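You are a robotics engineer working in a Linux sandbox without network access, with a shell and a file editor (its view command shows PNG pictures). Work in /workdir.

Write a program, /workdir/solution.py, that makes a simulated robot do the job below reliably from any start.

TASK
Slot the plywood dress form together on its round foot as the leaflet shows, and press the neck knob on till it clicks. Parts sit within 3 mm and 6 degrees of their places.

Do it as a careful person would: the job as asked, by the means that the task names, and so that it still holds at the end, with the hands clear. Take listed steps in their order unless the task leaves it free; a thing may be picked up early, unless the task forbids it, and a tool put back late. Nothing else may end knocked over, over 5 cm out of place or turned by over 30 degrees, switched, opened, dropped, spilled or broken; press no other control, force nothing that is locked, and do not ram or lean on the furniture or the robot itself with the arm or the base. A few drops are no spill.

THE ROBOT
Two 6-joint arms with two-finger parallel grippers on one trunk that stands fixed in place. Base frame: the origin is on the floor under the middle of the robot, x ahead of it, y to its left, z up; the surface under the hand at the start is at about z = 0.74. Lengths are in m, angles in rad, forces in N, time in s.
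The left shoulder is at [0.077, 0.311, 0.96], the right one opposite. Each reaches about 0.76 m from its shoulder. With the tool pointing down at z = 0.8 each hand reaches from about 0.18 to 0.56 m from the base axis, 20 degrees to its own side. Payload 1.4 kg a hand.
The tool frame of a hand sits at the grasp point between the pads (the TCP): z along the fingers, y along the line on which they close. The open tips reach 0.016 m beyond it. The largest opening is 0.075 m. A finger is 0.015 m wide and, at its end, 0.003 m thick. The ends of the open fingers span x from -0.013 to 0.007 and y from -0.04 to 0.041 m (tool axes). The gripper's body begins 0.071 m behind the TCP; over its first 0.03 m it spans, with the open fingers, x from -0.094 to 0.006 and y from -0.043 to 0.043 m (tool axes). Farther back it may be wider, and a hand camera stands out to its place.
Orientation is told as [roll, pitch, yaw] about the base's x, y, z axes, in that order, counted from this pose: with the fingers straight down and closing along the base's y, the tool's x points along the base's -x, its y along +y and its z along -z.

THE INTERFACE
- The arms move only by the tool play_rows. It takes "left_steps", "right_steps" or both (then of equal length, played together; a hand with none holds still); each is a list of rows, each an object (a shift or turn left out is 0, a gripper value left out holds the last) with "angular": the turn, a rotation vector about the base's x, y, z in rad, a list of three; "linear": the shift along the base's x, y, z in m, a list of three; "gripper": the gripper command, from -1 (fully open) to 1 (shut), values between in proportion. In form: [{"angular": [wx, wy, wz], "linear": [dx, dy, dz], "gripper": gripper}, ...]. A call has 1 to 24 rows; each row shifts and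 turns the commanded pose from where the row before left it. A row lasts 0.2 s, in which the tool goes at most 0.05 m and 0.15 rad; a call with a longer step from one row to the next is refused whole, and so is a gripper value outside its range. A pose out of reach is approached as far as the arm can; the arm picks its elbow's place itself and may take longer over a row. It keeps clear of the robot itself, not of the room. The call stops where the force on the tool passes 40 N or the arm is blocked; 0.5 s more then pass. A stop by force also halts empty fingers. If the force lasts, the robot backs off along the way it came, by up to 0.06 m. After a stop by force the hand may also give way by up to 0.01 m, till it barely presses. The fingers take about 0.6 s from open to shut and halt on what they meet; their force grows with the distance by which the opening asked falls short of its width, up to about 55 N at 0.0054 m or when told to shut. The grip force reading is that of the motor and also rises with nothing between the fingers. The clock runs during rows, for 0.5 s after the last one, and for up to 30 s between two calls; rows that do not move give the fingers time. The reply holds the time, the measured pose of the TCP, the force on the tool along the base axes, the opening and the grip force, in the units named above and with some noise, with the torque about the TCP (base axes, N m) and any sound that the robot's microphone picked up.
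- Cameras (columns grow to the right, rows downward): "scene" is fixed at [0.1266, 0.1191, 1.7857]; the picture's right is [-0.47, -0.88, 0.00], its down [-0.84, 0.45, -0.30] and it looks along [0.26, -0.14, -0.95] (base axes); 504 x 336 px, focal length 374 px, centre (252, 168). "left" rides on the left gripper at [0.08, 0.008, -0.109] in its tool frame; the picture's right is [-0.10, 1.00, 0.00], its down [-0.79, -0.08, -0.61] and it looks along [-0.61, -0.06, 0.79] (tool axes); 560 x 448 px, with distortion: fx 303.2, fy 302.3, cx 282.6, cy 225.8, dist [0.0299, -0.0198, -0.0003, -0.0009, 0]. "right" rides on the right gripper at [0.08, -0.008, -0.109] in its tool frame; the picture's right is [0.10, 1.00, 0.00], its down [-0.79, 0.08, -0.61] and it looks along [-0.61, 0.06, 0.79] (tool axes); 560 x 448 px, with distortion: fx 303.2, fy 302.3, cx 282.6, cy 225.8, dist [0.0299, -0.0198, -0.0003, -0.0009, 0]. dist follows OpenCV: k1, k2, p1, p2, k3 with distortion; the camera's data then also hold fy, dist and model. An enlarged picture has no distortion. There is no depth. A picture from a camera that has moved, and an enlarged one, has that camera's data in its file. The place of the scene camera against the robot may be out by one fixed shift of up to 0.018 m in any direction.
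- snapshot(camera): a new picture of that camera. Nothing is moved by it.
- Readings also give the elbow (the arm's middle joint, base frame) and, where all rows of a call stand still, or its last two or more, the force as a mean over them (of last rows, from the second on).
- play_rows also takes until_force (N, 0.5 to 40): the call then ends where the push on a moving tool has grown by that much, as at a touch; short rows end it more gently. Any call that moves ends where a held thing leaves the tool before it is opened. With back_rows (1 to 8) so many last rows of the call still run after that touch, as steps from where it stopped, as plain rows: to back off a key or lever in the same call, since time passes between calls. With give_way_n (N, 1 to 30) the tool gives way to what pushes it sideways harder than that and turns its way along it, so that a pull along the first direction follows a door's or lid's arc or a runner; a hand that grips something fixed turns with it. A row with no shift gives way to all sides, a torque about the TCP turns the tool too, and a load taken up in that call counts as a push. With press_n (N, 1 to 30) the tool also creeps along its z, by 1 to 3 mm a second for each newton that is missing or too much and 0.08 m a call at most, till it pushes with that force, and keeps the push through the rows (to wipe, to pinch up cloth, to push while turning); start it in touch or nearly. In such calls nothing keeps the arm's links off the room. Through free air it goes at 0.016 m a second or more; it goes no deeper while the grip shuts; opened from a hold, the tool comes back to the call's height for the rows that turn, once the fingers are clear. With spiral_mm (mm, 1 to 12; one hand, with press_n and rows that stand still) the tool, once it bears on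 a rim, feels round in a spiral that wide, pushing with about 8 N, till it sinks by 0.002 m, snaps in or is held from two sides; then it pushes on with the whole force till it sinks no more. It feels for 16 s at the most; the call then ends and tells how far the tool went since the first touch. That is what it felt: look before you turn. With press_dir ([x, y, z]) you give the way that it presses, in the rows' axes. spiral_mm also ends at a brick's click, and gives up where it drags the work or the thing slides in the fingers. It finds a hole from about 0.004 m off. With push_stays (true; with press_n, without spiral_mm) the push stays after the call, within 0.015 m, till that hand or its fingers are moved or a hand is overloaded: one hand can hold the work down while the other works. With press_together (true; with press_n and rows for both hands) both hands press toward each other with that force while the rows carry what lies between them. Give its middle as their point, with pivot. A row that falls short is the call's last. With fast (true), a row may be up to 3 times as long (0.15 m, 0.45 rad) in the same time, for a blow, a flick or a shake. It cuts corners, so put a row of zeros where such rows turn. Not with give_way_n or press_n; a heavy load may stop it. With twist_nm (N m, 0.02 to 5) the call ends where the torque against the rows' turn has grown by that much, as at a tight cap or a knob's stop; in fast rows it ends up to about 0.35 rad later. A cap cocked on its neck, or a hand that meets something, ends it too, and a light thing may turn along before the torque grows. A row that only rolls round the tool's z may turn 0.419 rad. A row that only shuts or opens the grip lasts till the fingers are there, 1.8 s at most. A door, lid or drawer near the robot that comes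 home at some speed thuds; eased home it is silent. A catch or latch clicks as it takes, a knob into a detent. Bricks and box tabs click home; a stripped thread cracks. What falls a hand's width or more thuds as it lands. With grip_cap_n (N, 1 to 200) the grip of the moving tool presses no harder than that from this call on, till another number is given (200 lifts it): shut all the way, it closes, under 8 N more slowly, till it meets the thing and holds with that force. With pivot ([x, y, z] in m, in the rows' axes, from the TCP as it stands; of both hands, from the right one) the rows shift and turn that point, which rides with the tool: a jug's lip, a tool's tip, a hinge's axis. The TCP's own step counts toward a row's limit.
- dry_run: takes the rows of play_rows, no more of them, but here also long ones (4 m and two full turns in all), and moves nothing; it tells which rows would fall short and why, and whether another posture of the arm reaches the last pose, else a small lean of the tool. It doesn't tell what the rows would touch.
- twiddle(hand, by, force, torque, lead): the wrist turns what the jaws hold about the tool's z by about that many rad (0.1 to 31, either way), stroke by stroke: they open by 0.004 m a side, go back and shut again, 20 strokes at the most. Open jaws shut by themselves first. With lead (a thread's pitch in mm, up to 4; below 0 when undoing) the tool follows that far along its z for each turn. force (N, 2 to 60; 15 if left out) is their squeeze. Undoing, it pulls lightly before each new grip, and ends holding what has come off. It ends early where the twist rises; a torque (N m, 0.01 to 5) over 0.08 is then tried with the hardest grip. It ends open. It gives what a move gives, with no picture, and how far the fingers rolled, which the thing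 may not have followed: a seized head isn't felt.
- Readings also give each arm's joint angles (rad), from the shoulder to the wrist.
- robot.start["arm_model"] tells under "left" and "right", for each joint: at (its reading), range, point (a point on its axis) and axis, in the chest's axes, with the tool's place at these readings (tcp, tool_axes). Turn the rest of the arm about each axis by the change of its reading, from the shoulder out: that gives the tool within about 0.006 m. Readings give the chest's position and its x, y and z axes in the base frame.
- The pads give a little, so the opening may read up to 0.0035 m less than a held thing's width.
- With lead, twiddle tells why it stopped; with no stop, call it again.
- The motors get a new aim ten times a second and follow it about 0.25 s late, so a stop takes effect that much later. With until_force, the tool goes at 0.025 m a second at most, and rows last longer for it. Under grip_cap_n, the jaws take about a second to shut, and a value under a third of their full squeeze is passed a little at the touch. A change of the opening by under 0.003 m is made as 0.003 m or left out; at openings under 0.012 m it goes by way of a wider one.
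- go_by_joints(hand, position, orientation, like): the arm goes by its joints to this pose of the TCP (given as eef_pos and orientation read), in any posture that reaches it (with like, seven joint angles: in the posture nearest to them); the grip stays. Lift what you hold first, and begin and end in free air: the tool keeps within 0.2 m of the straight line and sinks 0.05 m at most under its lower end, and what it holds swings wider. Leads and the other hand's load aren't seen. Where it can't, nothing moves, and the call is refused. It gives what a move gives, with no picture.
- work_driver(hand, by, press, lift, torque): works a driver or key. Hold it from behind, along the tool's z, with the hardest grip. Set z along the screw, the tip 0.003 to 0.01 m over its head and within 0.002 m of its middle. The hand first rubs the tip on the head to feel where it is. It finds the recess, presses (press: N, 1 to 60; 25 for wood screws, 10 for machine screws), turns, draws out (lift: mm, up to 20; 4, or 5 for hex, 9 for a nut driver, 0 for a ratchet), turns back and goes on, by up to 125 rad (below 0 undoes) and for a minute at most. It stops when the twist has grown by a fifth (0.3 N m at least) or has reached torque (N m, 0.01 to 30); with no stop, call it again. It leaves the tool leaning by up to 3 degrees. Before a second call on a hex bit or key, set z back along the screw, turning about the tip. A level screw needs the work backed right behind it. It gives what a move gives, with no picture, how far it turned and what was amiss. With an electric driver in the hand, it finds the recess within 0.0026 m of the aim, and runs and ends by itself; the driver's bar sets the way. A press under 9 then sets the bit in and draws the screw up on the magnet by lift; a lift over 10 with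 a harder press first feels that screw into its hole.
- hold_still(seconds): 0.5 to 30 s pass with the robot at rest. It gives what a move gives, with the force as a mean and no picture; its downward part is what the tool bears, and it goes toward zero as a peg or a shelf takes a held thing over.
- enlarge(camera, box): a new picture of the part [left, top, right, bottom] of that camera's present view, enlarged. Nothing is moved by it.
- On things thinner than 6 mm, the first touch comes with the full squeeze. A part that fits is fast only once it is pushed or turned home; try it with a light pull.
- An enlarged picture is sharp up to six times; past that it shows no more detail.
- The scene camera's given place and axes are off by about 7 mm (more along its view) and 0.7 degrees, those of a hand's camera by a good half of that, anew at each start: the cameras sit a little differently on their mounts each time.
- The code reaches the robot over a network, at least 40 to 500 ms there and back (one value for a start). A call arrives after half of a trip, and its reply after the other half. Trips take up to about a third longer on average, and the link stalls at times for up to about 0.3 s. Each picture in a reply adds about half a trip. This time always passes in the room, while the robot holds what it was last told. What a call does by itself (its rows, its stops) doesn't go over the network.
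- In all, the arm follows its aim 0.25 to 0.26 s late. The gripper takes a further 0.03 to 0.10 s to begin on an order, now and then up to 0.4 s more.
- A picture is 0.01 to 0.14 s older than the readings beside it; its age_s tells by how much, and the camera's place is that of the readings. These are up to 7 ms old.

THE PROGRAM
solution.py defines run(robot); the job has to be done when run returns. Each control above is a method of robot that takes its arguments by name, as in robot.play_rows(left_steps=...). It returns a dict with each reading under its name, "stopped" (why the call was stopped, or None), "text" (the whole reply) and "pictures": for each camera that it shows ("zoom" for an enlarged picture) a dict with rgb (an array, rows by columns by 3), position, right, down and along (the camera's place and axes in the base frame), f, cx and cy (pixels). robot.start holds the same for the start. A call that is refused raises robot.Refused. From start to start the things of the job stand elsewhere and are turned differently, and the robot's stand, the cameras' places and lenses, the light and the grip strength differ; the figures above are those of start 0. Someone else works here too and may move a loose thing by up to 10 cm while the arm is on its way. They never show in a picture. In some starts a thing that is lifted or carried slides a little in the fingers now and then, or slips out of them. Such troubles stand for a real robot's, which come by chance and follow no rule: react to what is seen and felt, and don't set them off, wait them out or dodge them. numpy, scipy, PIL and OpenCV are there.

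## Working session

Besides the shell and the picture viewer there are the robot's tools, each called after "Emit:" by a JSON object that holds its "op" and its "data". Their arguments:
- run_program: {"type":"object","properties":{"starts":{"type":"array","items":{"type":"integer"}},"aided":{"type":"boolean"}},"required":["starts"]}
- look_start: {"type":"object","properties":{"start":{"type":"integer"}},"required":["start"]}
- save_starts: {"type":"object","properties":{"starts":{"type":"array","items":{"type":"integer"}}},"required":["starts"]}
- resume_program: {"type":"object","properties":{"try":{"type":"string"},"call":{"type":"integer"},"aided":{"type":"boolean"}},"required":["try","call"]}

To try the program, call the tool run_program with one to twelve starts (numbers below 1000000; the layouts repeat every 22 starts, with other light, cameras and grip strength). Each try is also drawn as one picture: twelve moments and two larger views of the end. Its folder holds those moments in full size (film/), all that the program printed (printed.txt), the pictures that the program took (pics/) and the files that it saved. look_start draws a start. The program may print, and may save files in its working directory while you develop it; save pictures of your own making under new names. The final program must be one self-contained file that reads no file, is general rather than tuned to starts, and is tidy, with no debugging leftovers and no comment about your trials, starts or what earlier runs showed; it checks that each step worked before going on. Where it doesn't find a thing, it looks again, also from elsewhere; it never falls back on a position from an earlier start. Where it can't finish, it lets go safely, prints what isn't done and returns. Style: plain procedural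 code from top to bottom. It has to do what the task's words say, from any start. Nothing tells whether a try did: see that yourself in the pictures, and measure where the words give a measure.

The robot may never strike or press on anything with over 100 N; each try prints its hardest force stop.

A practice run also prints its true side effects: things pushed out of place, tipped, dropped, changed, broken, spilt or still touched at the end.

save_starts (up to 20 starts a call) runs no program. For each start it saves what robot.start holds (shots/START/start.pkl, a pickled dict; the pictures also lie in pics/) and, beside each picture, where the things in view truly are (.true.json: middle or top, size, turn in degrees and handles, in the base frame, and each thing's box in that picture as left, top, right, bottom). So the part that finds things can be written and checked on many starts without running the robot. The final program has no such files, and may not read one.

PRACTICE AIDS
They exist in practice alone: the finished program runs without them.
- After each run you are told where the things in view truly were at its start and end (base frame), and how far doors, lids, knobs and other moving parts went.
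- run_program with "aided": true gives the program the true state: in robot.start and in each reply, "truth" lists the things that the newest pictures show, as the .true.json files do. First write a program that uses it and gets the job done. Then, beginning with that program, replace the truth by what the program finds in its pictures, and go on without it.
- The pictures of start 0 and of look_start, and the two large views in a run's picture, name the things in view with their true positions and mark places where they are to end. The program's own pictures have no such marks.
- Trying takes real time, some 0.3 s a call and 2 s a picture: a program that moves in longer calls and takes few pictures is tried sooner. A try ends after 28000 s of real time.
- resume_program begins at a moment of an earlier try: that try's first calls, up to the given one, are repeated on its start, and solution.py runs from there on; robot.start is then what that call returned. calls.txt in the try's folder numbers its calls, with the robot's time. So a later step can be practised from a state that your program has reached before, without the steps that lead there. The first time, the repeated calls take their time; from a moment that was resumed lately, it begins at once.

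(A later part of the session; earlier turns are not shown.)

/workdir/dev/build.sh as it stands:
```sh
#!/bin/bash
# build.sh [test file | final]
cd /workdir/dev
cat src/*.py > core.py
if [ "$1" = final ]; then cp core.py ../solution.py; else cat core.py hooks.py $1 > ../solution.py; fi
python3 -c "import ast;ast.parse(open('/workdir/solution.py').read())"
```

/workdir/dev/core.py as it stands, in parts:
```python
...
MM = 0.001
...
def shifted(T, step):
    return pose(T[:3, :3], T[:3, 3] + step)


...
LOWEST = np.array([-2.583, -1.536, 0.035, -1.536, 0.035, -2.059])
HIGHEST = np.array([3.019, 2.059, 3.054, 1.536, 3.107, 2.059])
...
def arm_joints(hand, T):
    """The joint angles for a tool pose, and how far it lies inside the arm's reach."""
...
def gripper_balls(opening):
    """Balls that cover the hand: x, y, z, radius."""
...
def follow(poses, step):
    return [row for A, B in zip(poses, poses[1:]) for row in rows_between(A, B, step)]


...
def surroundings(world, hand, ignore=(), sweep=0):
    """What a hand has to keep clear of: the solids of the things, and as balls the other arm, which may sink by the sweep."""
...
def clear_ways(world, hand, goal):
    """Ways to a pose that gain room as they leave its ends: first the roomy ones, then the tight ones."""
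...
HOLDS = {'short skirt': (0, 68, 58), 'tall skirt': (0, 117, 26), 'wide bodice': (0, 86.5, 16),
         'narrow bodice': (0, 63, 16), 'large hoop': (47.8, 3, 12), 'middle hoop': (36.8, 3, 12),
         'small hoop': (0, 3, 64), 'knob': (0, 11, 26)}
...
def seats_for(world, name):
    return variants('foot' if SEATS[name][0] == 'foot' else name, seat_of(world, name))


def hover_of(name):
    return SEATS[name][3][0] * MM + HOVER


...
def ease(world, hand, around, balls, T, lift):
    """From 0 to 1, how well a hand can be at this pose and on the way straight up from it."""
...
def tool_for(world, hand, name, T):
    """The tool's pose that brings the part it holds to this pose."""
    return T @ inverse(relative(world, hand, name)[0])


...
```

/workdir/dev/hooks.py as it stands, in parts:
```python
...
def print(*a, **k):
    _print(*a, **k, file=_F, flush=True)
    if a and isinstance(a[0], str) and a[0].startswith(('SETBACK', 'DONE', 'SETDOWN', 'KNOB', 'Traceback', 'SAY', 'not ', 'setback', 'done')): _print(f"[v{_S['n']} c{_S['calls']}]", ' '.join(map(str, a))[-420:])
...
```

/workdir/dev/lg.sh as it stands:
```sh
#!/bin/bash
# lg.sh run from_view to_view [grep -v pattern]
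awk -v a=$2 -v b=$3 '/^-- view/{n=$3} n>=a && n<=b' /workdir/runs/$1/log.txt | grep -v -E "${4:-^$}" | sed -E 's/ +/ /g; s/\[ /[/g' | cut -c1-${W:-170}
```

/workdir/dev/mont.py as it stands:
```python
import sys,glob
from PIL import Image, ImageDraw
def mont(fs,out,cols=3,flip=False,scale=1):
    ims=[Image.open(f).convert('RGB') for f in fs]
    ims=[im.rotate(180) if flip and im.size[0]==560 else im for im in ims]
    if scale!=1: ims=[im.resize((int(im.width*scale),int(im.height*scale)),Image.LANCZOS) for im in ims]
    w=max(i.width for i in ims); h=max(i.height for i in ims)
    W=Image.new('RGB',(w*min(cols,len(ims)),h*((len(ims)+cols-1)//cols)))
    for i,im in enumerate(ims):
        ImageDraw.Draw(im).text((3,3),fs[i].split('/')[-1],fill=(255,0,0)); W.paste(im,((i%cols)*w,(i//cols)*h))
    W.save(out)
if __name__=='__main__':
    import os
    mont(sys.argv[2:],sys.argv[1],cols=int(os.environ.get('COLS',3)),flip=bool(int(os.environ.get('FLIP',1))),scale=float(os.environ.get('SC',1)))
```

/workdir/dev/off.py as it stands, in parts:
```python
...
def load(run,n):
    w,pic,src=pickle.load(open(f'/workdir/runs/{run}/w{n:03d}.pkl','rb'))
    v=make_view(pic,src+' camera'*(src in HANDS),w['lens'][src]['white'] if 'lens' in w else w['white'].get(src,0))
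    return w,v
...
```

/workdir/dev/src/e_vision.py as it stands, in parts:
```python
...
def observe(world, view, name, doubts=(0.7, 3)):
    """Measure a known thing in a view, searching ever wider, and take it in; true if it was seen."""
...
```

Emit:
{"op": "run_program", "data": {"starts": [9,11,14,7], "aided": true}}

```text
start 9: the program ran to its end; ended at 1458 s after 852 calls; force stops 0; side effects: none; picture: runs/024_start9/film.png
truly, at the start (base frame, m): weighted round foot middle [0.476, 0.0, 0.751], turned -79.0 degrees; short skirt panel middle [0.457, 0.272, 0.799], turned -88.0 degrees; tall skirt panel middle [0.612, 0.277, 0.811], turned -88.0 degrees; wide bodice panel middle [0.536, 0.325, 0.792], turned -88.0 degrees; narrow bodice panel middle [0.539, 0.223, 0.78], turned -88.0 degrees; large hoop middle [0.616, -0.223, 0.758], turned -90.0 degrees; middle hoop middle [0.476, -0.274, 0.758], turned -90.0 degrees; small hoop middle [0.507, -0.147, 0.758], turned -90.0 degrees; neck knob middle [0.571, -0.312, 0.761], turned -125.0 degrees; dress hoop board middle [0.546, -0.212, 0.748], turned -90.0 degrees; cardboard base middle [0.503, -0.433, 0.745], turned 79.0 degrees; dress panel board middle [0.517, 0.274, 0.75], turned -88.0 degrees
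truly, at the end (base frame, m): weighted round foot middle [0.476, 0.0, 0.751], turned -79.0 degrees; short skirt panel middle [0.476, 0.001, 0.801], turned -79.0 degrees; tall skirt panel middle [0.476, 0.001, 0.813], turned -169.0 degrees; wide bodice panel middle [0.475, 0.001, 0.896], turned -79.0 degrees; narrow bodice panel middle [0.479, 0.002, 0.908], turned -169.0 degrees; large hoop middle [0.476, 0.001, 0.78], turned -112.0 degrees; middle hoop middle [0.477, 0.001, 0.806], turned -27.0 degrees; small hoop middle [0.476, 0.001, 0.83], turned -47.0 degrees; neck knob middle [0.476, 0.001, 0.941], turned -67.0 degrees; cardboard base middle [0.503, -0.433, 0.745], turned 79.0 degrees; dress panel board middle [0.517, 0.274, 0.75], turned -88.0 degrees; dress hoop board middle [0.546, -0.212, 0.748], turned -90.0 degrees
[v0 c0] SAY /workdir/runs/024_start9 9 [('short skirt', 'carry', 0.5)]
[v9 c37] KNOB 0.91 [ 0.57 -0.31  0.76] 1
[v13 c50] SAY DROP short skirt [486.68 148.28 875.68]
[v13 c53] setback: the short skirt slipped out of the fingers
[v21 c89] SETDOWN short skirt 0.83 [ 0.36 -0.05  0.76] 40 15
[v25 c116] setback: the fingers did not close on the short skirt as they should
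[v31 c155] setback: the fingers did not close on the short skirt as they should
[v37 c197] setback: the fingers did not close on the short skirt as they should
[v44 c245] setback: the fingers did not close on the short skirt as they should
[v50 c285] setback: the fingers did not close on the short skirt as they should
[v57 c319] setback: the fingers did not close on the short skirt as they should
[v64 c353] setback: the fingers did not close on the short skirt as they should
[v233 c849] done: the knob has clicked
views 233 calls 852 real 727 sim 1457.9

start 11: the program ran to its end; ended at 3315 s after 1654 calls; force stops 0; side effects: none; picture: runs/024_start11/film.png
truly, at the start (base frame, m): weighted round foot middle [0.47, 0.026, 0.751], turned 142.0 degrees; short skirt panel middle [0.454, 0.256, 0.799], turned -91.0 degrees; tall skirt panel middle [0.609, 0.252, 0.811], turned -91.0 degrees; wide bodice panel middle [0.535, 0.304, 0.792], turned -91.0 degrees; narrow bodice panel middle [0.533, 0.202, 0.78], turned -91.0 degrees; large hoop middle [0.61, -0.215, 0.758], turned -90.0 degrees; middle hoop middle [0.47, -0.267, 0.758], turned -90.0 degrees; small hoop middle [0.5, -0.14, 0.758], turned -90.0 degrees; neck knob middle [0.588, -0.327, 0.761], turned -84.0 degrees; dress panel board middle [0.514, 0.254, 0.75], turned -91.0 degrees; cardboard base middle [0.584, -0.457, 0.745], turned 74.0 degrees
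truly, at the end (base frame, m): weighted round foot middle [0.472, 0.025, 0.751], turned 120.0 degrees; short skirt panel middle [0.472, 0.026, 0.801], turned -150.0 degrees; tall skirt panel middle [0.472, 0.026, 0.813], turned -61.0 degrees; wide bodice panel middle [0.536, 0.345, 0.77], turned -91.0 degrees; narrow bodice panel middle [0.533, 0.202, 0.78], turned -91.0 degrees; large hoop middle [0.471, 0.025, 0.78], turned -4.0 degrees; middle hoop middle [0.472, 0.026, 0.806], turned -3.0 degrees; small hoop middle [0.472, 0.026, 0.83], turned -13.0 degrees; neck knob middle [0.588, -0.327, 0.761], turned -84.0 degrees; dress panel board middle [0.514, 0.254, 0.75], turned -91.0 degrees; cardboard base middle [0.584, -0.457, 0.745], turned 74.0 degrees; dress hoop board middle [0.54, -0.205, 0.748], turned -90.0 degrees
[v0 c0] SAY /workdir/runs/024_start11 11 [('wide bodice', 'carry', 0.4)]
[v5 c20] KNOB 0.92 [ 0.6  -0.33  0.76] 2
[v111 c312] SAY DROP wide bodice [541.05 294.19 965.09]
[v111 c315] setback: the wide bodice slipped out of the fingers
[v131 c400] setback: the wide bodice cannot be found
[v151 c488] setback: the wide bodice cannot be found
[v171 c575] setback: the wide bodice cannot be found
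[v191 c662] setback: the wide bodice cannot be found
[v211 c749] setback: the wide bodice cannot be found
[v231 c836] setback: the wide bodice cannot be found
[v251 c924] setback: the wide bodice cannot be found
[v271 c1012] setback: the wide bodice cannot be found
[v291 c1099] setback: the wide bodice cannot be found
[v311 c1186] setback: the wide bodice cannot be found
[v331 c1273] setback: the wide bodice cannot be found
[v351 c1360] setback: the wide bodice cannot be found
[v371 c1448] setback: the wide bodice cannot be found
[v391 c1535] setback: the wide bodice cannot be found
[v411 c1622] setback: the wide bodice cannot be found
[v415 c1651] not done: not in its seat: wide bodice, narrow bodice, knob
[v415 c1651] not done: the knob has not clicked
views 415 calls 1654 real 1483 sim 3315.0

start 14: the program ran to its end; ended at 1160 s after 728 calls; force stops 0; side effects: none; picture: runs/024_start14/film.png
truly, at the start (base frame, m): weighted round foot middle [0.516, 0.042, 0.751], turned 130.0 degrees; short skirt panel middle [0.476, 0.292, 0.799], turned -90.0 degrees; tall skirt panel middle [0.631, 0.292, 0.811], turned -90.0 degrees; wide bodice panel middle [0.556, 0.342, 0.792], turned -90.0 degrees; narrow bodice panel middle [0.556, 0.241, 0.78], turned -90.0 degrees; large hoop middle [0.61, -0.22, 0.758], turned -92.0 degrees; middle hoop middle [0.468, -0.267, 0.758], turned -92.0 degrees; small hoop middle [0.502, -0.141, 0.758], turned -92.0 degrees; neck knob middle [0.361, -0.235, 0.753], turned -76.0 degrees; cardboard base middle [0.549, -0.461, 0.745], turned 77.0 degrees; dress panel board middle [0.536, 0.292, 0.75], turned -90.0 degrees; dress hoop board middle [0.54, -0.207, 0.748], turned -92.0 degrees
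truly, at the end (base frame, m): weighted round foot middle [0.517, 0.042, 0.751], turned 120.0 degrees; short skirt panel middle [0.517, 0.043, 0.801], turned -150.0 degrees; tall skirt panel middle [0.517, 0.043, 0.813], turned -60.0 degrees; wide bodice panel middle [0.518, 0.042, 0.896], turned -150.0 degrees; narrow bodice panel middle [0.516, 0.045, 0.908], turned -59.0 degrees; large hoop middle [0.518, 0.043, 0.78], turned -66.0 degrees; middle hoop middle [0.517, 0.042, 0.806], turned -87.0 degrees; small hoop middle [0.517, 0.043, 0.83], turned -28.0 degrees; neck knob middle [0.518, 0.042, 0.942], turned 156.0 degrees; cardboard base middle [0.549, -0.461, 0.745], turned 77.0 degrees; dress panel board middle [0.536, 0.292, 0.75], turned -90.0 degrees; dress hoop board middle [0.54, -0.207, 0.748], turned -92.0 degrees
[v0 c0] SAY /workdir/runs/024_start14 14 [('large hoop', 'carry', 0.5), ('narrow bodice', 'lift', 1)]
[v16 c46] KNOB 0.0 [ 0.35 -0.24  0.76] 137
[v21 c59] SETDOWN knob 0.95 [ 0.35 -0.02  0.76] -40 9
[v23 c69] KNOB 0.8 [ 0.35 -0.02  0.75] 90
[v73 c213] SETDOWN large hoop 0.81 [0.39 0.07 0.75] 60 39
[v77 c243] SAY DROP large hoop [389.69  93.16 921.37]
[v77 c246] setback: the large hoop slipped out of the fingers
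[v159 c501] SAY DROP narrow bodice [547.83 236.68 816.17]
[v159 c504] setback: the narrow bodice slipped out of the fingers
[v167 c544] SETDOWN narrow bodice 0.68 [0.36 0.29 0.76] 80 39
[v199 c651] setback: the right hand was held up
[v220 c725] done: the knob has clicked
views 220 calls 728 real 714 sim 1159.6

start 7: the program ran to its end; ended at 1546 s after 747 calls; force stops 0; side effects: none; picture: runs/024_start7/film.png
truly, at the start (base frame, m): weighted round foot middle [0.487, 0.07, 0.751], turned 27.0 degrees; short skirt panel middle [0.449, 0.313, 0.799], turned -73.0 degrees; tall skirt panel middle [0.597, 0.358, 0.811], turned -73.0 degrees; wide bodice panel middle [0.511, 0.384, 0.792], turned -73.0 degrees; narrow bodice panel middle [0.54, 0.287, 0.78], turned -73.0 degrees; large hoop middle [0.622, -0.167, 0.758], turned -90.0 degrees; middle hoop middle [0.482, -0.219, 0.758], turned -90.0 degrees; small hoop middle [0.512, -0.092, 0.758], turned -90.0 degrees; neck knob middle [0.363, -0.184, 0.753], turned 105.0 degrees; cardboard base middle [0.539, -0.407, 0.745], turned 100.0 degrees; dress panel board middle [0.506, 0.331, 0.75], turned -73.0 degrees; dress hoop board middle [0.552, -0.157, 0.748], turned -90.0 degrees
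truly, at the end (base frame, m): weighted round foot middle [0.487, 0.07, 0.751], turned 27.0 degrees; short skirt panel middle [0.488, 0.067, 0.801], turned -153.0 degrees; tall skirt panel middle [0.523, 0.124, 0.779], turned 12.0 degrees; wide bodice panel middle [0.51, 0.384, 0.792], turned -73.0 degrees; narrow bodice panel middle [0.54, 0.287, 0.78], turned -73.0 degrees; large hoop middle [0.622, -0.167, 0.758], turned -90.0 degrees; middle hoop middle [0.482, -0.219, 0.758], turned -90.0 degrees; small hoop middle [0.512, -0.092, 0.758], turned -90.0 degrees; neck knob middle [0.35, 0.103, 0.753], turned -29.0 degrees; dress panel board middle [0.506, 0.331, 0.75], turned -73.0 degrees; cardboard base middle [0.539, -0.407, 0.745], turned 100.0 degrees; dress hoop board middle [0.552, -0.157, 0.748], turned -90.0 degrees
[v0 c0] SAY /workdir/runs/024_start7 7 [('tall skirt', 'carry', 0.6)]
[v9 c32] KNOB 0.0 [ 0.36 -0.19  0.75] 179
[v14 c45] SETDOWN knob 0.81 [0.35 0.09 0.76] -120 36
[v16 c56] KNOB 0.67 [0.35 0.1  0.75] 89
[v36 c114] SAY DROP tall skirt [561.05 197.39 949.82]
[v36 c117] setback: the tall skirt slipped out of the fingers
[v56 c211] setback: the tall skirt cannot be found
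[v76 c306] setback: the tall skirt cannot be found
[v96 c401] setback: the tall skirt cannot be found
[v109 c461] setback: there is no way to take the tall skirt
[v112 c484] setback: there is no way to take the tall skirt
[v115 c507] setback: there is no way to take the tall skirt
[v118 c530] setback: there is no way to take the tall skirt
[v121 c553] setback: there is no way to take the tall skirt
[v124 c576] setback: there is no way to take the tall skirt
[v127 c599] setback: there is no way to take the tall skirt
[v130 c622] setback: there is no way to take the tall skirt
[v133 c645] setback: there is no way to take the tall skirt
[v136 c668] setback: there is no way to take the tall skirt
[v139 c691] setback: there is no way to take the tall skirt
[v142 c714] setback: there is no way to take the tall skirt
[v147 c744] not done: not in its seat: tall skirt, large hoop, middle hoop, small hoop, wide bodice, narrow bodice, knob
[v147 c744] not done: the knob has not clicked
views 147 calls 747 real 625 sim 1545.6
```

```bash
cd /workdir; FLIP=0 COLS=4 SC=0.7 python3 dev/mont.py /tmp/m.png runs/024_start11/v11[4-7].jpg runs/024_start7/v0{39,40,41,42}.jpg runs/024_start7/v1{08,09}.jpg runs/024_start9/v02[45].jpg; dev/lg.sh 024_start11 113 119 play | cut -c1-200; dev/lg.sh 024_start9 21 26 | cut -c1-200
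```

```text
-- view 113 right f=729 call 328 t=333
 saw foot n1 sup 0.94 col 0.69 share 0.44 off [0.01 0.2 -0.68] [-1.57 -0.6 0.42]
 saw short skirt n3 sup 0.73 col 1.00 share 0.31 off [0.25 0.01 -0.09] [-0.04 0.36 -0.22]
 saw tall skirt n1 sup 0.96 col 0.66 share 0.38 off [0.55 -0.13 2. ] [0.42 -0.49 -0.17]
 saw large hoop n1 sup 1.06 col 0.71 share 0.57 off [-0.06 -0.05 -0.07] [0.34 -0.33 -0.24]
 saw middle hoop n1 sup 0.95 col 1.00 share 0.58 off [-0.16 0.04 -0.02] [0.31 -0.44 -0.25]
 saw small hoop n1 sup 0.84 col 1.00 share 0.69 off [-0.2 -0.42 -0.36] [0.28 -0.13 -0.04]
-- view 114 left f=525 call 334 t=338
 saw narrow bodice n1 sup 0.91 col 1.00 share 1.00 off [0.08 -0.15 0.06] [-0.36 0.43 -0.2 ]
 no wide bodice [(0.3, 1.0, 0.3)] 0.0s
 no wide bodice [(0.5, 0.93, 1.0), (0.53, 0.92, 1.0), (0.33, 0.89, 1.0), (0.23, 0.92, 1.0)] 0.3s
-- view 115 left f=513 call 337 t=340
 saw narrow bodice n1 sup 0.90 col 0.99 share 0.97 off [0.19 -0.03 0.07] [1.59 -0.35 -0.12]
 no wide bodice [(0.0, 0.0, 0.0)] 0.0s
 no wide bodice [(0.5, 0.92, 1.0), (0.48, 0.87, 1.0), (0.39, 0.97, 1.0), (0.45, 0.9, 1.0)] 0.3s
-- view 116 left f=519 call 340 t=343
 saw foot n1 sup 0.93 col 1.00 share 0.11 off [0. 0.05 -0.12] [-1.59 -0.23 -0.06]
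 saw narrow bodice n2 sup 0.78 col 1.00 share 0.54 off [0.16 0.02 -0.81] [-0.36 -0.36 0.76]
 no wide bodice [(0.28, 0.93, 1.0), (0.37, 1.0, 1.0), (0.43, 0.95, 0.98), (0.46, 0.95, 1.0)] 0.3s
-- view 117 left f=520 call 343 t=346
 saw foot n1 sup 0.86 col 0.81 share 0.36 off [0.17 0.2 0.19] [-0.73 0.33 0.63]
 saw short skirt n2 sup 0.77 col 0.80 share 0.23 off [0.18 -0.23 -0.31] [0.08 -0.12 -0.27]
 saw tall skirt n1 sup 0.90 col 0.52 share 0.37 off [0.01 0.02 0.13] [0.1 0.08 -0.2 ]
 saw large hoop n1 sup 1.00 col 0.94 share 0.52 off [-0.2 0.07 -0.14] [-0.08 -0.2 -0.18]
 saw middle hoop n1 sup 1.05 col 0.98 share 0.56 off [0.05 0.11 -0.03] [0.03 0.14 0.33]
 saw small hoop n1 sup 1.04 col 0.89 share 0.78 off [0.12 0.1 0.07] [-0.09 0.2 0.1 ]
 saw narrow bodice n1 sup 0.98 col 1.00 share 0.33 off [-0. 0.01 0.13] [0.06 0.2 -0.03]
-- view 118 left f=524 call 346 t=349
 saw foot n1 sup 0.98 col 0.86 share 0.37 off [-0.07 0.01 -0.04] [-0.29 -0.64 0.99]
 MISS short skirt n2 sup 0.36 col 0.33 share 0.14 off [1.54 -2.28 -1.04] [1.01 1.54 0.2 ]
 saw tall skirt n2 sup 0.77 col 0.40 share 0.16 off [-0.03 -0.06 0.25] [0.11 -0.17 -0.01]
 saw large hoop n1 sup 0.97 col 0.93 share 0.61 off [0.04 0.04 -0.09] [0. -0.15 -0.03]
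 saw middle hoop n1 sup 1.05 col 0.98 share 0.66 off [-0.05 0.11 -0.13] [-0.04 -0.23 -0.09]
 saw small hoop n1 sup 0.93 col 1.00 share 0.45 off [-0.24 0.05 -0.27] [-0.08 0.2 0.19]
 saw narrow bodice n1 sup 0.86 col 1.00 share 0.22 off [-0.01 -0.11 0.17] [-0.19 0.13 -0.21]
-- view 119 right f=527 call 352 t=356
 saw knob n1 sup 0.90 col 0.84 share 1.00 off [-0.02 -0.07 0.96] [1.96 -0.26 -0.78]
-- view 21 scene f=785 call 89 t=80
 MISS foot n2 sup 0.55 col 0.48 share 1.00 off [-0.45 0.25 -0.06] [-8.59 -16.35 3.83]
 saw short skirt n2 sup 0.64 col 0.69 share 0.66 off [-0.15 -0.79 -1.05] [-16.68 3.92 10.63]
 saw tall skirt n2 sup 0.72 col 0.92 share 1.00 off [0.72 0.82 -0.79] [0.38 0.12 -1.25]
 saw large hoop n1 sup 1.12 col 0.99 share 0.46 off [0.02 -0.06 -0.74] [1.93 0.63 -9.13]
 saw middle hoop n1 sup 1.14 col 0.95 share 0.92 off [-0.64 -0.39 -0.46] [0.62 -0.25 -0.78]
 saw small hoop n1 sup 0.98 col 1.00 share 1.00 off [0.13 0.07 -0.12] [0.87 -1.28 -0.25]
 saw wide bodice n2 sup 0.65 col 0.97 share 1.00 off [0.23 0.32 -0.58] [0.07 0.42 -0.34]
 MISS narrow bodice n2 sup 0.51 col 0.98 share 1.00 off [1.4 -0.21 -0.41] [0.91 0.52 0.04]
 saw panel board n1 sup 0.92 col 0.95 share 0.86 off [0.76 0.34 -0.21] [-1.03 -1.87 -5.9 ]
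 saw hoop board n1 sup 1.00 col 0.98 share 0.75 off [0.13 0.01 0.01] [-1.89 -0.84 -0.92]
SETDOWN short skirt 0.83 [0.36 -0.05 0.76] 40 15
 play left 18 rows [-172.59 -138.05 -3.03] at [364.5 -46.7 797.4] F [2.0, -1.7, 0.2] open 0.0574 lag 4 
 play left 10 rows [-0.85 -2.51 -39.65] at [364.7 -52.2 758.9] F [-0.3, -0.1, 1.0] open 0.0574 lag 6 
 play left 1 rows [2.21 -2.11 4.62] at [365.8 -53.5 760.5] F [-1.8, 1.9, 0.5] open 0.0574 lag 2 
 play left 1 rows [0. 0. 0.] -0.9200000000000004 at [366.2 -53.5 760.6] F [-0.6, 0.5, 0.9] open 0.0724 lag 0 
 play left 9 rows [0.27 0.19 59.91] at [365.4 -52.6 815.5] F [0.0, 0.3, -0.6] open 0.0724 lag 5 
-- view 22 left f=355 call 96 t=86
 FOUND short skirt [(1.0, 0.93, 0.77), (1.0, 0.93, 0.77), (0.47, 1.0, 0.48), (0.13, 0.82, 0.83)] 0.3s [352.63 -64.1 743.58] 90
 play left 40 rows [-77.23 474.29 174.8 ] at [289.4 421.2 994.2] F [-0.2, -1.1, -0.6] open 0.0724 lag 1 
PLAN short skirt ('left', (70, 0)) 0.64 0.84 heading 39 tilt 90
 play left 1 rows [0. 0. 0.] -1.0 at [289.4 421.1 994.1] F [-0.3, -0.4, 0.8] open 0.0749 lag 1 
 play left 31 rows [78.85 -472.44 -199.39] at [368.5 -52.5 796.3] F [-3.6, 2.0, 1.8] open 0.0749 lag 1 
-- view 23 left f=614 call 104 t=93
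 saw short skirt n1 sup 0.99 col 0.87 share 1.00 off [0.39 0.04 0.18] [0.58 -0.18 0.12]
 play left 4 rows [-0.6 1.67 -22.09] at [365.8 -50.2 775.2] F [-5.3, 3.1, 1.9] open 0.0749 lag 2 
-- view 24 left f=567 call 106 t=94
 saw short skirt n1 sup 0.99 col 0.88 share 1.00 off [0.19 0.15 0.2 ] [0.34 0.06 1.91]
 play left 4 rows [3.27 0.9 -21.07] at [368.5 -51.4 757.8] F [-6.4, 4.2, 2.9] open 0.0749 lag 6 
-- view 25 left f=508 call 108 t=95
 saw short skirt n1 sup 0.99 col 0.86 share 1.00 off [0.06 0. 0. ] [-0.72 -0.19 -0.73]
 play left 5 rows [0.35 0.94 -3.62] at [369.9 -50.6 757.5] F [-0.4, -0.3, 2.5] open 0.0749 lag 9 
 play left 6 rows [-1.07 0.12 0.01] at [368.9 -49.9 757.6] F [-0.9, -1.1, 2.2] open 0.0749 lag 9 
 play left 6 rows [-0.07 -0.48 0.71] at [368.5 -50.4 757.7] F [0.7, -0.2, 2.7] open 0.0749 lag 8 
 play left 6 rows [0.23 -0.09 0.02] at [368.6 -49.8 757.6] F [-2.6, 2.3, 3.0] open 0.0749 lag 8 
 play left 6 rows [0.11 -0.43 0.69] at [368.6 -49.9 757.8] F [-0.9, -0.1, 2.6] open 0.0749 lag 8 
 play left 6 rows [0.11 -0.37 0.08] at [370.2 -50.7 757.8] F [-2.1, 1.0, 2.7] open 0.0749 lag 7 
 play left 1 rows [0. 0. 0.] 1.0 at [371.3 -50.2 761.3] F [0.1, 0.8, 3.1] open 0.0 lag 11 
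 play left 1 rows [0. 0. 0.] -1.0 at [377.6 -57.7 762.8] F [2.5, -0.7, 3.3] open 0.0749 lag 17 
setback: the fingers did not close on the short skirt as they should
 play left 2 rows [7.58 -8.51 12.24] at [376.7 -58.2 763.7] F [0.8, 0.8, 0.0] open 0.0749 lag 1 
 play left 1 rows [0. 0. 0.] -1.0 at [376.8 -58.2 763.6] F [0.7, -0.2, 0.7] open 0.0749 lag 0 
 play left 6 rows [0.11 0.12 39.96] at [376.1 -57.3 799.3] F [-0.1, 0.3, 0.0] open 0.0749 lag 4 
 play right 1 rows [1.12 0.8 1.28] at [289.7 -421.1 990.9] F [-2.0, 0.9, -2.2] open 0.0749 lag 1 
 play left 31 rows [-87.92 478.57 190.13] at [290.4 420.8 991.2] F [2.3, -1.0, 1.0] open 0.0749 lag 3 
 play right 29 rows [40.89 307.29 -59.19] at [329.6 -113.8 932.5] F [-0.4, 0.2, 0.8] open 0.0749 lag 1 
-- view 26 right f=1292 call 127 t=106
 saw foot n1 sup 0.94 col 0.98 share 1.00 off [0.11 0.07 -0.17] [-0.05 -1.28 0.43]
 play right 29 rows [-38.63 -306.48 58.35] at [291.4 -418.5 988.7] F [-2.2, 1.1, -1.6] open 0.0749 lag 2 
 play left 29 rows [39.84 -309.57 -58.4 ] at [329.5 110.4 935.4] F [-0.2, 0.3, 2.3] open 0.0749 lag 1 
```

View /tmp/m.png

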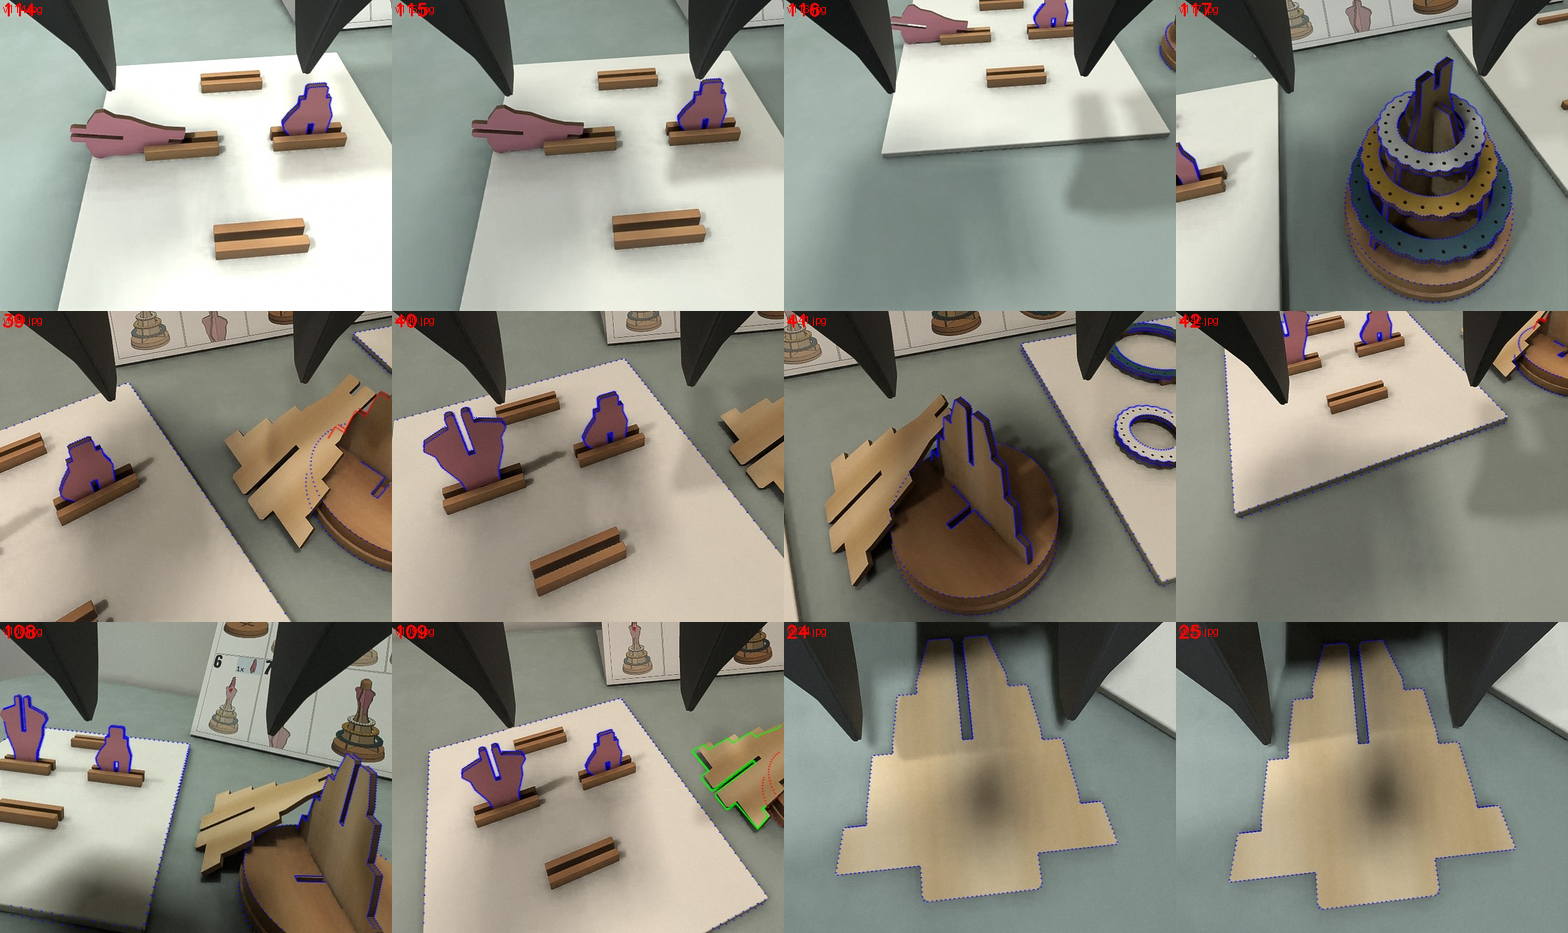

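```bash
cd /workdir/runs; ls -d 01[5-9]* 02*; python3 - <<'E'
import re,glob,numpy as np
for f in sorted(glob.glob('/workdir/runs/0[12][0-9]_*/log.txt')):
    if f.split('/')[3][:3]<'019': continue
    held=None; view=0; k=0
    for l in open(f):
        if l.startswith('-- view'): view=int(l.split()[2]); src=l.split()[3]
        m=re.match(r"PLAN (?:lay )?([a-z ]+) \('(\w+)'",l)
        if m: name,hand=m.groups(); held=None; pend=name
        if ' 1.0 at' in l and 'play' in l and 'pend' in dir() and pend: held=pend; pend=None; k=0
        if l.startswith(('SEATED','SETDOWN')): held=None
        if held and re.match(r'\s+(saw|MISS)\s+'+held,l) and src==hand:
            v=[float(x) for x in re.findall(r'-?\d+\.\d*',l.split('off')[1])]; k+=1
            a=np.linalg.norm(v[:2] if 'hoop' in held or 'knob' in held else v[:3]); d=np.linalg.norm(v[3:])
            if (a>2.5 or d>3) : print(f.split('/')[3],view,k,l.strip()[:130])
E
```

```text
015_start0
016_start0
017_start0
018_start0
019_start0
019_start1
019_start13
019_start2
019_start3
019_start7
020_start13
021_start0
022_start13
022_start4
022_start5
022_start6
022_start7
022_start8
023_start10
023_start11
023_start14
023_start6
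023_start7
023_start9
024_start11
024_start14
024_start7
024_start9
022_start13 9 1 saw  short skirt n1 sup 0.94 col 0.99 share 0.97 off [-3.63  0.02 -0.04] [-0.45 -3.62  0.17]
022_start13 27 1 saw  tall skirt n1 sup 0.97 col 0.98 share 0.49 off [-1.48 -0.16  0.07] [-0.16 -3.06  0.09]
022_start5 7 1 saw  short skirt n1 sup 0.89 col 1.00 share 0.97 off [-2.69 -0.07 -0.02] [ 0.3  -2.73  0.22]
022_start5 68 1 saw  large hoop n1 sup 1.12 col 0.66 share 0.87 off [-0.79  0.02  3.36] [3.28 0.47 0.69]
022_start5 89 1 saw  middle hoop n1 sup 1.10 col 1.00 share 0.88 off [ 2.94  0.29 -1.72] [ 1.75 -0.36  0.75]
022_start6 7 1 saw  short skirt n1 sup 0.96 col 0.99 share 0.97 off [-2.32 -0.1   0.04] [-0.08 -3.    0.11]
022_start8 11 1 saw  short skirt n1 sup 0.95 col 1.00 share 0.96 off [-2.64 -0.85  0.05] [-0.37 -3.25  0.1 ]
022_start8 70 1 saw  large hoop n1 sup 1.14 col 0.68 share 0.88 off [-2.52 -1.4   5.87] [4.91 0.7  2.36]
023_start10 8 1 saw  short skirt n1 sup 0.95 col 0.98 share 0.97 off [-3.29 -0.91 -0.16] [ 0.39 -3.49 -0.1 ]
023_start10 80 1 saw  middle hoop n1 sup 1.10 col 1.00 share 0.93 off [-5.83 -1.04  0.9 ] [1.02 1.16 2.97]
023_start11 24 1 saw  short skirt n1 sup 0.96 col 1.00 share 0.97 off [-2.82  0.04 -0.11] [-0.26 -3.13 -0.06]
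023_start11 42 1 saw  tall skirt n1 sup 0.99 col 0.98 share 0.63 off [-1.5  -0.17  0.05] [-0.29 -3.29  0.36]
023_start11 125 1 saw  wide bodice n1 sup 0.97 col 1.00 share 0.92 off [-1.12  0.29 -0.41] [-0.27 -3.39  0.01]
023_start11 165 1 saw  knob n1 sup 0.98 col 0.50 share 0.71 off [-0.74 -0.45  0.14] [0.63 0.68 4.49]
023_start14 27 1 saw  short skirt n1 sup 0.96 col 1.00 share 0.97 off [-2.7   0.15  0.27] [-0.24 -3.3  -0.12]
023_start14 77 1 saw  large hoop n1 sup 1.13 col 0.75 share 0.92 off [-0.24 -0.26 -1.47] [ 3.18 -1.15  0.04]
023_start14 131 1 saw  wide bodice n1 sup 0.96 col 1.00 share 0.94 off [-3.09 -0.1  -0.17] [-0.23 -4.16 -0.1 ]
023_start14 165 1 saw  knob n1 sup 0.97 col 0.91 share 0.81 off [-1.26  1.7   0.29] [-3.14 -0.11 -2.13]
023_start7 20 1 saw  short skirt n1 sup 0.95 col 0.99 share 0.97 off [-2.97 -1.03 -0.02] [ 0.45 -3.37  0.46]
024_start14 27 1 saw  short skirt n1 sup 0.94 col 1.00 share 0.98 off [-3.03 -0.34 -0.02] [ 0.18 -3.6   0.2 ]
024_start14 77 1 saw  large hoop n2 sup 1.11 col 0.82 share 0.92 off [ 0.03 -0.23  0.28] [10.57 -3.88 -0.15]
024_start14 84 1 saw  large hoop n1 sup 1.13 col 0.54 share 0.90 off [-0.46 -0.09  1.72] [ 1.38 -3.15  0.86]
024_start14 166 1 saw  narrow bodice n2 sup 0.98 col 1.00 share 0.96 off [  2.39  -2.08 -12.33] [ 1.24  3.94 -0.52]
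024_start7 112 2 saw  tall skirt n3 sup 0.73 col 0.99 share 0.87 off [ -7.11  -3.07 -10.72] [-6.34 20.42  2.5 ]
024_start7 115 3 saw  tall skirt n1 sup 0.93 col 0.99 share 0.95 off [-0.57 -0.77 -0.59] [-2.63  2.96  1.35]
024_start9 13 1 saw  short skirt n1 sup 0.93 col 1.00 share 0.97 off [-2.69  0.04 -0.02] [ 0.42 -3.08  0.04]
024_start9 71 1 saw  short skirt n2 sup 0.99 col 0.79 share 0.90 off [-0.36 -0.05  0.16] [  0.77   0.69 -10.06]
```

```bash
cd /workdir; dev/lg.sh 024_start14 194 201 | cut -c1-170 | grep -v "saw .*\(hoop\|skirt\|foot\)" | head -70; grep -n "PLAN\|FIT" runs/024_start14/log.txt | tail -12
```

```text
-- view 194 right f=1339 call 627 t=608
 saw narrow bodice n1 sup 0.89 col 0.97 share 0.57 off [-0.05 -0.64 0.29] [-0.13 1.06 -0.65]
 saw wide bodice n1 sup 0.96 col 0.96 share 0.67 off [-0.15 -0.26 -0.42] [0.63 -0.23 0.45]
-- view 195 left f=867 call 628 t=609
 saw narrow bodice n1 sup 0.97 col 0.78 share 0.63 off [-0.02 -0.23 -1.2 ] [-1.03 1.99 0.52]
 saw wide bodice n1 sup 0.98 col 1.00 share 0.37 off [-0.12 -0.14 0.1 ] [-0.44 -0.03 0. ]
 TRUE-ERR (part axes) [-0.31 -0.52 -0.04] true rel [3.61 0.12 12. ] tilts 0 0
SEATED narrow bodice [-0.04 0.56 0.38]
 play right 12 rows [-174.19 -241.73 -12.16] at [298.7 -420.6 990.3] F [1.4, -0.1, 1.0] open 0.075 lag 2 
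 play left 31 rows [-207.89 393.85 5.04] at [297.8 424.3 996.3] F [2.1, 0.3, 0.8] open 0.0297 lag 2 
PLAN knob ('right', (55, 0)) 0.8 0.94 heading -220 tilt 90
 play right 1 rows [0. 0. 0.] -0.28 at [298.4 -420.8 990.1] F [0.9, 0.5, 0.6] open 0.048 lag 2 
 play right 44 rows [53.2 416.26 -184.33] at [350.7 -3.4 810. ] F [1.3, 0.2, 0.4] open 0.048 lag 4 
-- view 196 right f=1353 call 638 t=619
 saw knob n1 sup 1.00 col 0.92 share 1.00 off [0.03 -0.17 -1.18] [0.21 0.32 -0.5 ]
 play right 4 rows [0.94 -1.47 -24.24] at [350.1 -4.3 784.4] F [-1.0, -3.2, 1.7] open 0.048 lag 4 
-- view 197 right f=1356 call 640 t=620
 saw knob n1 sup 1.00 col 0.93 share 1.00 off [0.12 -0.31 0.98] [0.84 -0.07 -0.24]
 play right 3 rows [1.71 -0.33 -18.73] at [352. -6.9 766. ] F [-1.7, -3.2, 2.6] open 0.048 lag 2 
-- view 198 right f=1354 call 642 t=621
 saw knob n1 sup 1.00 col 0.95 share 1.00 off [0.2 -0.24 0.42] [0.66 0.41 -1.26]
 play right 6 rows [0.54 1.37 -0.52] at [352.3 -5.1 766. ] F [-1.2, -0.6, 2.5] open 0.048 lag 3 
 play right 1 rows [0. 0. 0.] 1.0 at [353.6 -5. 766.1] F [0.0, -1.8, 1.2] open 0.0242 lag 3 
 play right 6 rows [0.26 -0.37 39.9 ] at [352.6 -7.4 799. ] F [-0.6, -0.6, -0.4] open 0.0242 lag 5 
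-- view 199 right f=1294 call 646 t=623
 saw knob n1 sup 1.00 col 0.94 share 0.66 off [0.49 -0.51 -0.11] [-0.17 -0.9 -0.2 ]
FIT knob 0.93
 play right 49 rows [164.25 51.55 173.64] at [486.1 35.4 970.6] F [-3.8, -4.3, -1.3] open 0.0242 lag 35 
 play right 18 rows [-32.51 -9.64 -6.6 ] at [454. 26.9 963.8] F [1.9, 2.1, 0.4] open 0.0242 lag 34 
setback: the right hand was held up
 play left 1 rows [1.08 0.08 0.85] at [296.5 424.2 996.1] F [-1.2, -0.8, -2.0] open 0.0297 lag 1 
 play right 1 rows [0.1 -0.1 -0.2] at [454.1 26.8 963.6] F [0.6, 0.4, 0.5] open 0.0242 lag 0 
 play right 1 rows [0. 0. 0.] 1.0 at [454.1 26.8 963.5] F [0.4, 0.7, 1.2] open 0.0242 lag 0 
 play right 1 rows [-0.05 -0.02 -0.03] at [454.1 26.3 962.3] F [0.1, 0.7, 0.3] open 0.0242 lag 1 
-- view 200 right f=1162 call 656 t=640
 saw knob n1 sup 1.00 col 0.86 share 0.64 off [0.14 -0.3 0.32] [-0.09 -0.04 0.02]
 play left 1 rows [0. 0. 0.] -1.0 at [297.3 424.1 996.6] F [-0.2, -0.2, -0.6] open 0.075 lag 1 
 play left 12 rows [150.69 -214.76 -65.47] at [446.3 211.7 932.8] F [-4.1, -0.6, 0.0] open 0.075 lag 3 
-- view 201 left f=563 call 660 t=644
 saw wide bodice n1 sup 0.94 col 1.00 share 0.68 off [0.11 0.43 -0.96] [0.55 -0.2 -0.05]
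 saw narrow bodice n1 sup 0.91 col 1.00 share 0.55 off [0.38 -0.04 0.21] [-0.06 0.1 0.07]
 play left 12 rows [-151.27 213.66 59.42] at [297. 422.1 990.7] F [2.6, 1.1, 1.7] open 0.075 lag 2 
FIT knob 0.93
 play right 23 rows [62.8 18.34 11.24] at [516.9 45.4 969.8] F [3.7, 1.5, 0.5] open 0.0242 lag 5 
 play left 23 rows [138.95 -322.96 70.79] at [435.5 100.6 1062.2] F [-4.5, 2.3, -2.6] open 0.075 lag 2 
702:PLAN small hoop ('right', (40, 0)) 0.95 0.97 heading -5 tilt 0
715:FIT small hoop 0.99
846:PLAN wide bodice ('left', (40, 0)) 0.96 1.0 heading 0 tilt 0
861:FIT wide bodice 0.99
999:PLAN narrow bodice ('left', (65, 0)) 0.73 1.0 heading 0 tilt 0
1054:PLAN lay narrow bodice ('left', (125, 0)) 0.45 heading 1 tilt 102
1075:FIT narrow bodice 0
1104:PLAN narrow bodice ('left', (65, 0)) 0.56 0.69 heading 79 tilt 90
1125:FIT narrow bodice 0.92
1254:PLAN knob ('right', (55, 0)) 0.8 0.94 heading -220 tilt 90
1270:FIT knob 0.93
1292:FIT knob 0.93
```

```bash
cd /workdir/dev; sed -n 646,656p ../runs/024_start14/calls.txt; cat > k4.py <<'E'
from off import *
w,v=load('024_start14',199); hand='right'; name='knob'
observe(w,v,name)
seats, around, balls = seats_for(w, name), surroundings(w, hand), gripper_balls((HOLDS[name][2] + 2) * MM)
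marks = [ease(w, hand, around, balls, tool_for(w, hand, name, T), hover_of(name)) for T in seats]
goal=tool_for(w,hand,name,shifted(seats[np.argmax(marks)],Z*hover_of(name)))
for way in islice(clear_ways(w,hand,goal),1):
    print(len(follow(way,0.035)))
    for T in way:
        j,s=arm_joints(hand,T); print(T[:3,3]*1000,j,round(s,3),np.minimum(j-LOWEST,HIGHEST-j).min().round(2))
E
python3 k4.py
```

```text
646 1022.4 s enlarge
647 1024.2 s dry_run
648 1028.0 s play_rows
649 1033.4 s play_rows
650 1034.2 s play_rows
651 1038.4 s play_rows
652 1039.1 s play_rows
653 1039.9 s play_rows
654 1040.7 s play_rows
655 1041.5 s play_rows
656 1041.6 s enlarge
42
[352.6  -7.4 799. ] [ 1.11  0.9   1.52  0.88  2.19 -1.3 ] 0.102 0.65
[355.03  -3.07 823.05] [ 1.11  0.87  1.48  0.96  2.19 -1.31] 0.095 0.57
[356.79  -0.16 847.73] [ 1.11  0.83  1.43  1.04  2.19 -1.31] 0.089 0.49
[357.8    1.25 872.89] [ 1.11  0.8   1.39  1.12  2.19 -1.31] 0.082 0.42
[358.04   1.12 898.4 ] [ 1.11  0.76  1.34  1.2   2.19 -1.31] 0.076 0.34
[357.49  -0.59 924.15] [ 1.11  0.73  1.3   1.28  2.19 -1.31] 0.07 0.26
[356.14  -3.89 949.98] [ 1.11  0.69  1.25  1.36  2.2  -1.31] 0.065 0.18
[353.98  -8.79 975.78] [ 1.1   0.66  1.21  1.44  2.2  -1.31] 0.059 0.1
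[360.71 -21.56 979.75] [ 1.08  0.61  1.26  1.41  2.2  -1.34] 0.066 0.13
[366.76 -34.7  983.41] [ 1.05  0.57  1.31  1.38  2.2  -1.38] 0.073 0.16
[372.11 -48.19 986.75] [ 1.02  0.53  1.37  1.35  2.2  -1.41] 0.08 0.18
[376.75 -61.95 989.75] [ 0.99  0.48  1.42  1.32  2.2  -1.45] 0.087 0.21
[380.68 -75.95 992.4 ] [ 0.96  0.44  1.47  1.29  2.21 -1.48] 0.095 0.24
[383.89 -90.14 994.7 ] [ 0.93  0.39  1.53  1.26  2.21 -1.52] 0.103 0.27
[ 386.37 -104.46  996.64] [ 0.9   0.35  1.58  1.24  2.21 -1.55] 0.111 0.3
[ 388.14 -118.88  998.2 ] [ 0.87  0.31  1.63  1.21  2.21 -1.59] 0.12 0.33
[ 389.19 -133.34  999.38] [ 0.84  0.26  1.69  1.18  2.21 -1.62] 0.129 0.36
[ 389.53 -147.79 1000.17] [ 0.81  0.22  1.74  1.15  2.21 -1.66] 0.138 0.39
[ 389.18 -162.19 1000.57] [ 0.78  0.18  1.79  1.12  2.22 -1.69] 0.148 0.36
[ 388.15 -176.49 1000.57] [ 0.76  0.13  1.85  1.09  2.22 -1.73] 0.157 0.33
[ 386.46 -190.66 1000.17] [ 0.73  0.09  1.9   1.06  2.22 -1.76] 0.167 0.29
[ 393.79 -182.64  994.36] [ 0.7   0.12  1.85  1.05  2.14 -1.71] 0.157 0.35
[ 401.36 -173.99  989.02] [ 0.68  0.16  1.79  1.04  2.06 -1.66] 0.148 0.4
[ 409.2  -164.79  984.26] [ 0.66  0.19  1.74  1.03  1.98 -1.61] 0.138 0.45
[ 417.31 -155.14  980.18] [ 0.63  0.22  1.69  1.02  1.9  -1.55] 0.129 0.5
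[ 425.7  -145.15  976.86] [ 0.61  0.26  1.63  1.01  1.81 -1.5 ] 0.12 0.52
[ 434.34 -134.93  974.37] [ 0.59  0.29  1.58  1.    1.73 -1.45] 0.112 0.53
[ 443.22 -124.62  972.79] [ 0.56  0.32  1.53  0.99  1.65 -1.4 ] 0.103 0.54
[ 452.3  -114.34  972.16] [ 0.54  0.36  1.47  0.99  1.57 -1.34] 0.095 0.55
[ 461.54 -104.24  972.53] [ 0.52  0.39  1.42  0.98  1.49 -1.29] 0.087 0.56
[470.87 -94.46 973.91] [ 0.49  0.42  1.37  0.97  1.41 -1.24] 0.08 0.57
[480.22 -85.12 976.3 ] [ 0.47  0.46  1.31  0.96  1.33 -1.19] 0.073 0.58
[489.53 -76.38 979.71] [ 0.45  0.49  1.26  0.95  1.25 -1.13] 0.066 0.59
[498.7  -68.35 984.1 ] [ 0.43  0.52  1.21  0.94  1.17 -1.08] 0.059 0.6
[507.65 -61.18 989.44] [ 0.4   0.56  1.16  0.93  1.08 -1.03] 0.053 0.61
[516.29 -54.97 995.65] [ 0.38  0.59  1.1   0.92  1.   -0.98] 0.047 0.62
[ 524.5   -49.83 1002.68] [ 0.36  0.62  1.05  0.91  0.92 -0.92] 0.042 0.63
[ 532.21  -45.86 1010.42] [ 0.33  0.66  1.    0.9   0.84 -0.87] 0.036 0.64
[ 534.95  -34.58 1009.66] [ 0.34  0.67  0.99  0.86  0.81 -0.82] 0.036 0.68
[ 532.25  -14.94 1000.07] [ 0.38  0.68  1.02  0.79  0.84 -0.78] 0.039 0.75
[528.35   4.79 990.69] [ 0.42  0.69  1.06  0.71  0.86 -0.73] 0.043 0.82
[523.21  24.51 981.55] [ 0.46  0.69  1.09  0.64  0.88 -0.69] 0.046 0.85
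[516.85  44.15 972.64] [ 0.5   0.7   1.13  0.57  0.91 -0.64] 0.05 0.87
```

```bash
cd /workdir/dev; cat > t11.py <<'E'

def run(robot):
    _print(robot.start['text'][:1500])
E
./build.sh t11.py
```

```text
(no output)
```

Emit:
{"op": "resume_program", "data": {"try": "024_start14", "call": 648}}

```text
start 14: the program ran to its end; ended at 1028 s after 0 calls; force stops 0; side effects: df knob is still touched; picture: runs/025_start14/film.png
truly, at the start (base frame, m): weighted round foot middle [0.516, 0.042, 0.751], turned 130.0 degrees; short skirt panel middle [0.476, 0.292, 0.799], turned -90.0 degrees; tall skirt panel middle [0.631, 0.292, 0.811], turned -90.0 degrees; wide bodice panel middle [0.556, 0.342, 0.792], turned -90.0 degrees; narrow bodice panel middle [0.556, 0.241, 0.78], turned -90.0 degrees; large hoop middle [0.61, -0.22, 0.758], turned -92.0 degrees; middle hoop middle [0.468, -0.267, 0.758], turned -92.0 degrees; small hoop middle [0.502, -0.141, 0.758], turned -92.0 degrees; neck knob middle [0.361, -0.235, 0.753], turned -76.0 degrees; cardboard base middle [0.549, -0.461, 0.745], turned 77.0 degrees; dress panel board middle [0.536, 0.292, 0.75], turned -90.0 degrees; dress hoop board middle [0.54, -0.207, 0.748], turned -92.0 degrees
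truly, at the end (base frame, m): weighted round foot middle [0.517, 0.042, 0.751], turned 120.0 degrees; short skirt panel middle [0.517, 0.043, 0.801], turned -150.0 degrees; tall skirt panel middle [0.517, 0.043, 0.813], turned -60.0 degrees; wide bodice panel middle [0.518, 0.043, 0.896], turned -150.0 degrees; narrow bodice panel middle [0.516, 0.046, 0.908], turned -60.0 degrees; large hoop middle [0.518, 0.043, 0.78], turned -66.0 degrees; middle hoop middle [0.517, 0.042, 0.806], turned -87.0 degrees; small hoop middle [0.517, 0.043, 0.83], turned -28.0 degrees; neck knob middle [0.287, -0.144, 0.827], turned -131.0 degrees; dress hoop board middle [0.54, -0.207, 0.748], turned -92.0 degrees; dress panel board middle [0.536, 0.292, 0.75], turned -90.0 degrees; cardboard base middle [0.549, -0.461, 0.745], turned 77.0 degrees
time_s: 1028.0
left_eef_pos: [0.2973, 0.4243, 0.9961]
left_orientation: [0.051, -0.347, -0.016]
left_contact_force: [0.7, -0.1, 0.0]
left_wrist_torque: [0.0, -0.02, 0.02]
left_opening: 0.0297
left_finger_force: 0.1
left_joint angles: [-0.482, -0.173, 0.0, 1.915, 1.068, 1.452, -0.469]
left_elbow: [0.0381, 0.2881, 1.22]
right_eef_pos: [0.2833, -0.1337, 0.8388]
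right_orientation: [0.012, 0.646, 2.471]
right_contact_force: [0.7, 1.0, 0.2]
right_wrist_torque: [-0.01, 0.01, 0.01]
right_opening: 0.0242
right_finger_force: 51.6
right_joint angles: [1.131, 0.394, 0.0, 2.244, 0.686, 2.194, -1.276]
right_elbow: [0.112, -0.1902, 1.2039]
right hand out of reach, approached as far as the arm can: row 16 (row 16: the arm would meet the robot's body; short by 0.011 m and 0.0 rad)
right joints allow a turn about the tool's z of: [3.491, 0.0]
chest position: [0.0, -0.0001, 0.96]
chest axes: [[1.0, 0.0, 0.0], [0.0, 1.0, 0.0], [0.0, 0.0, 1.0]]
```

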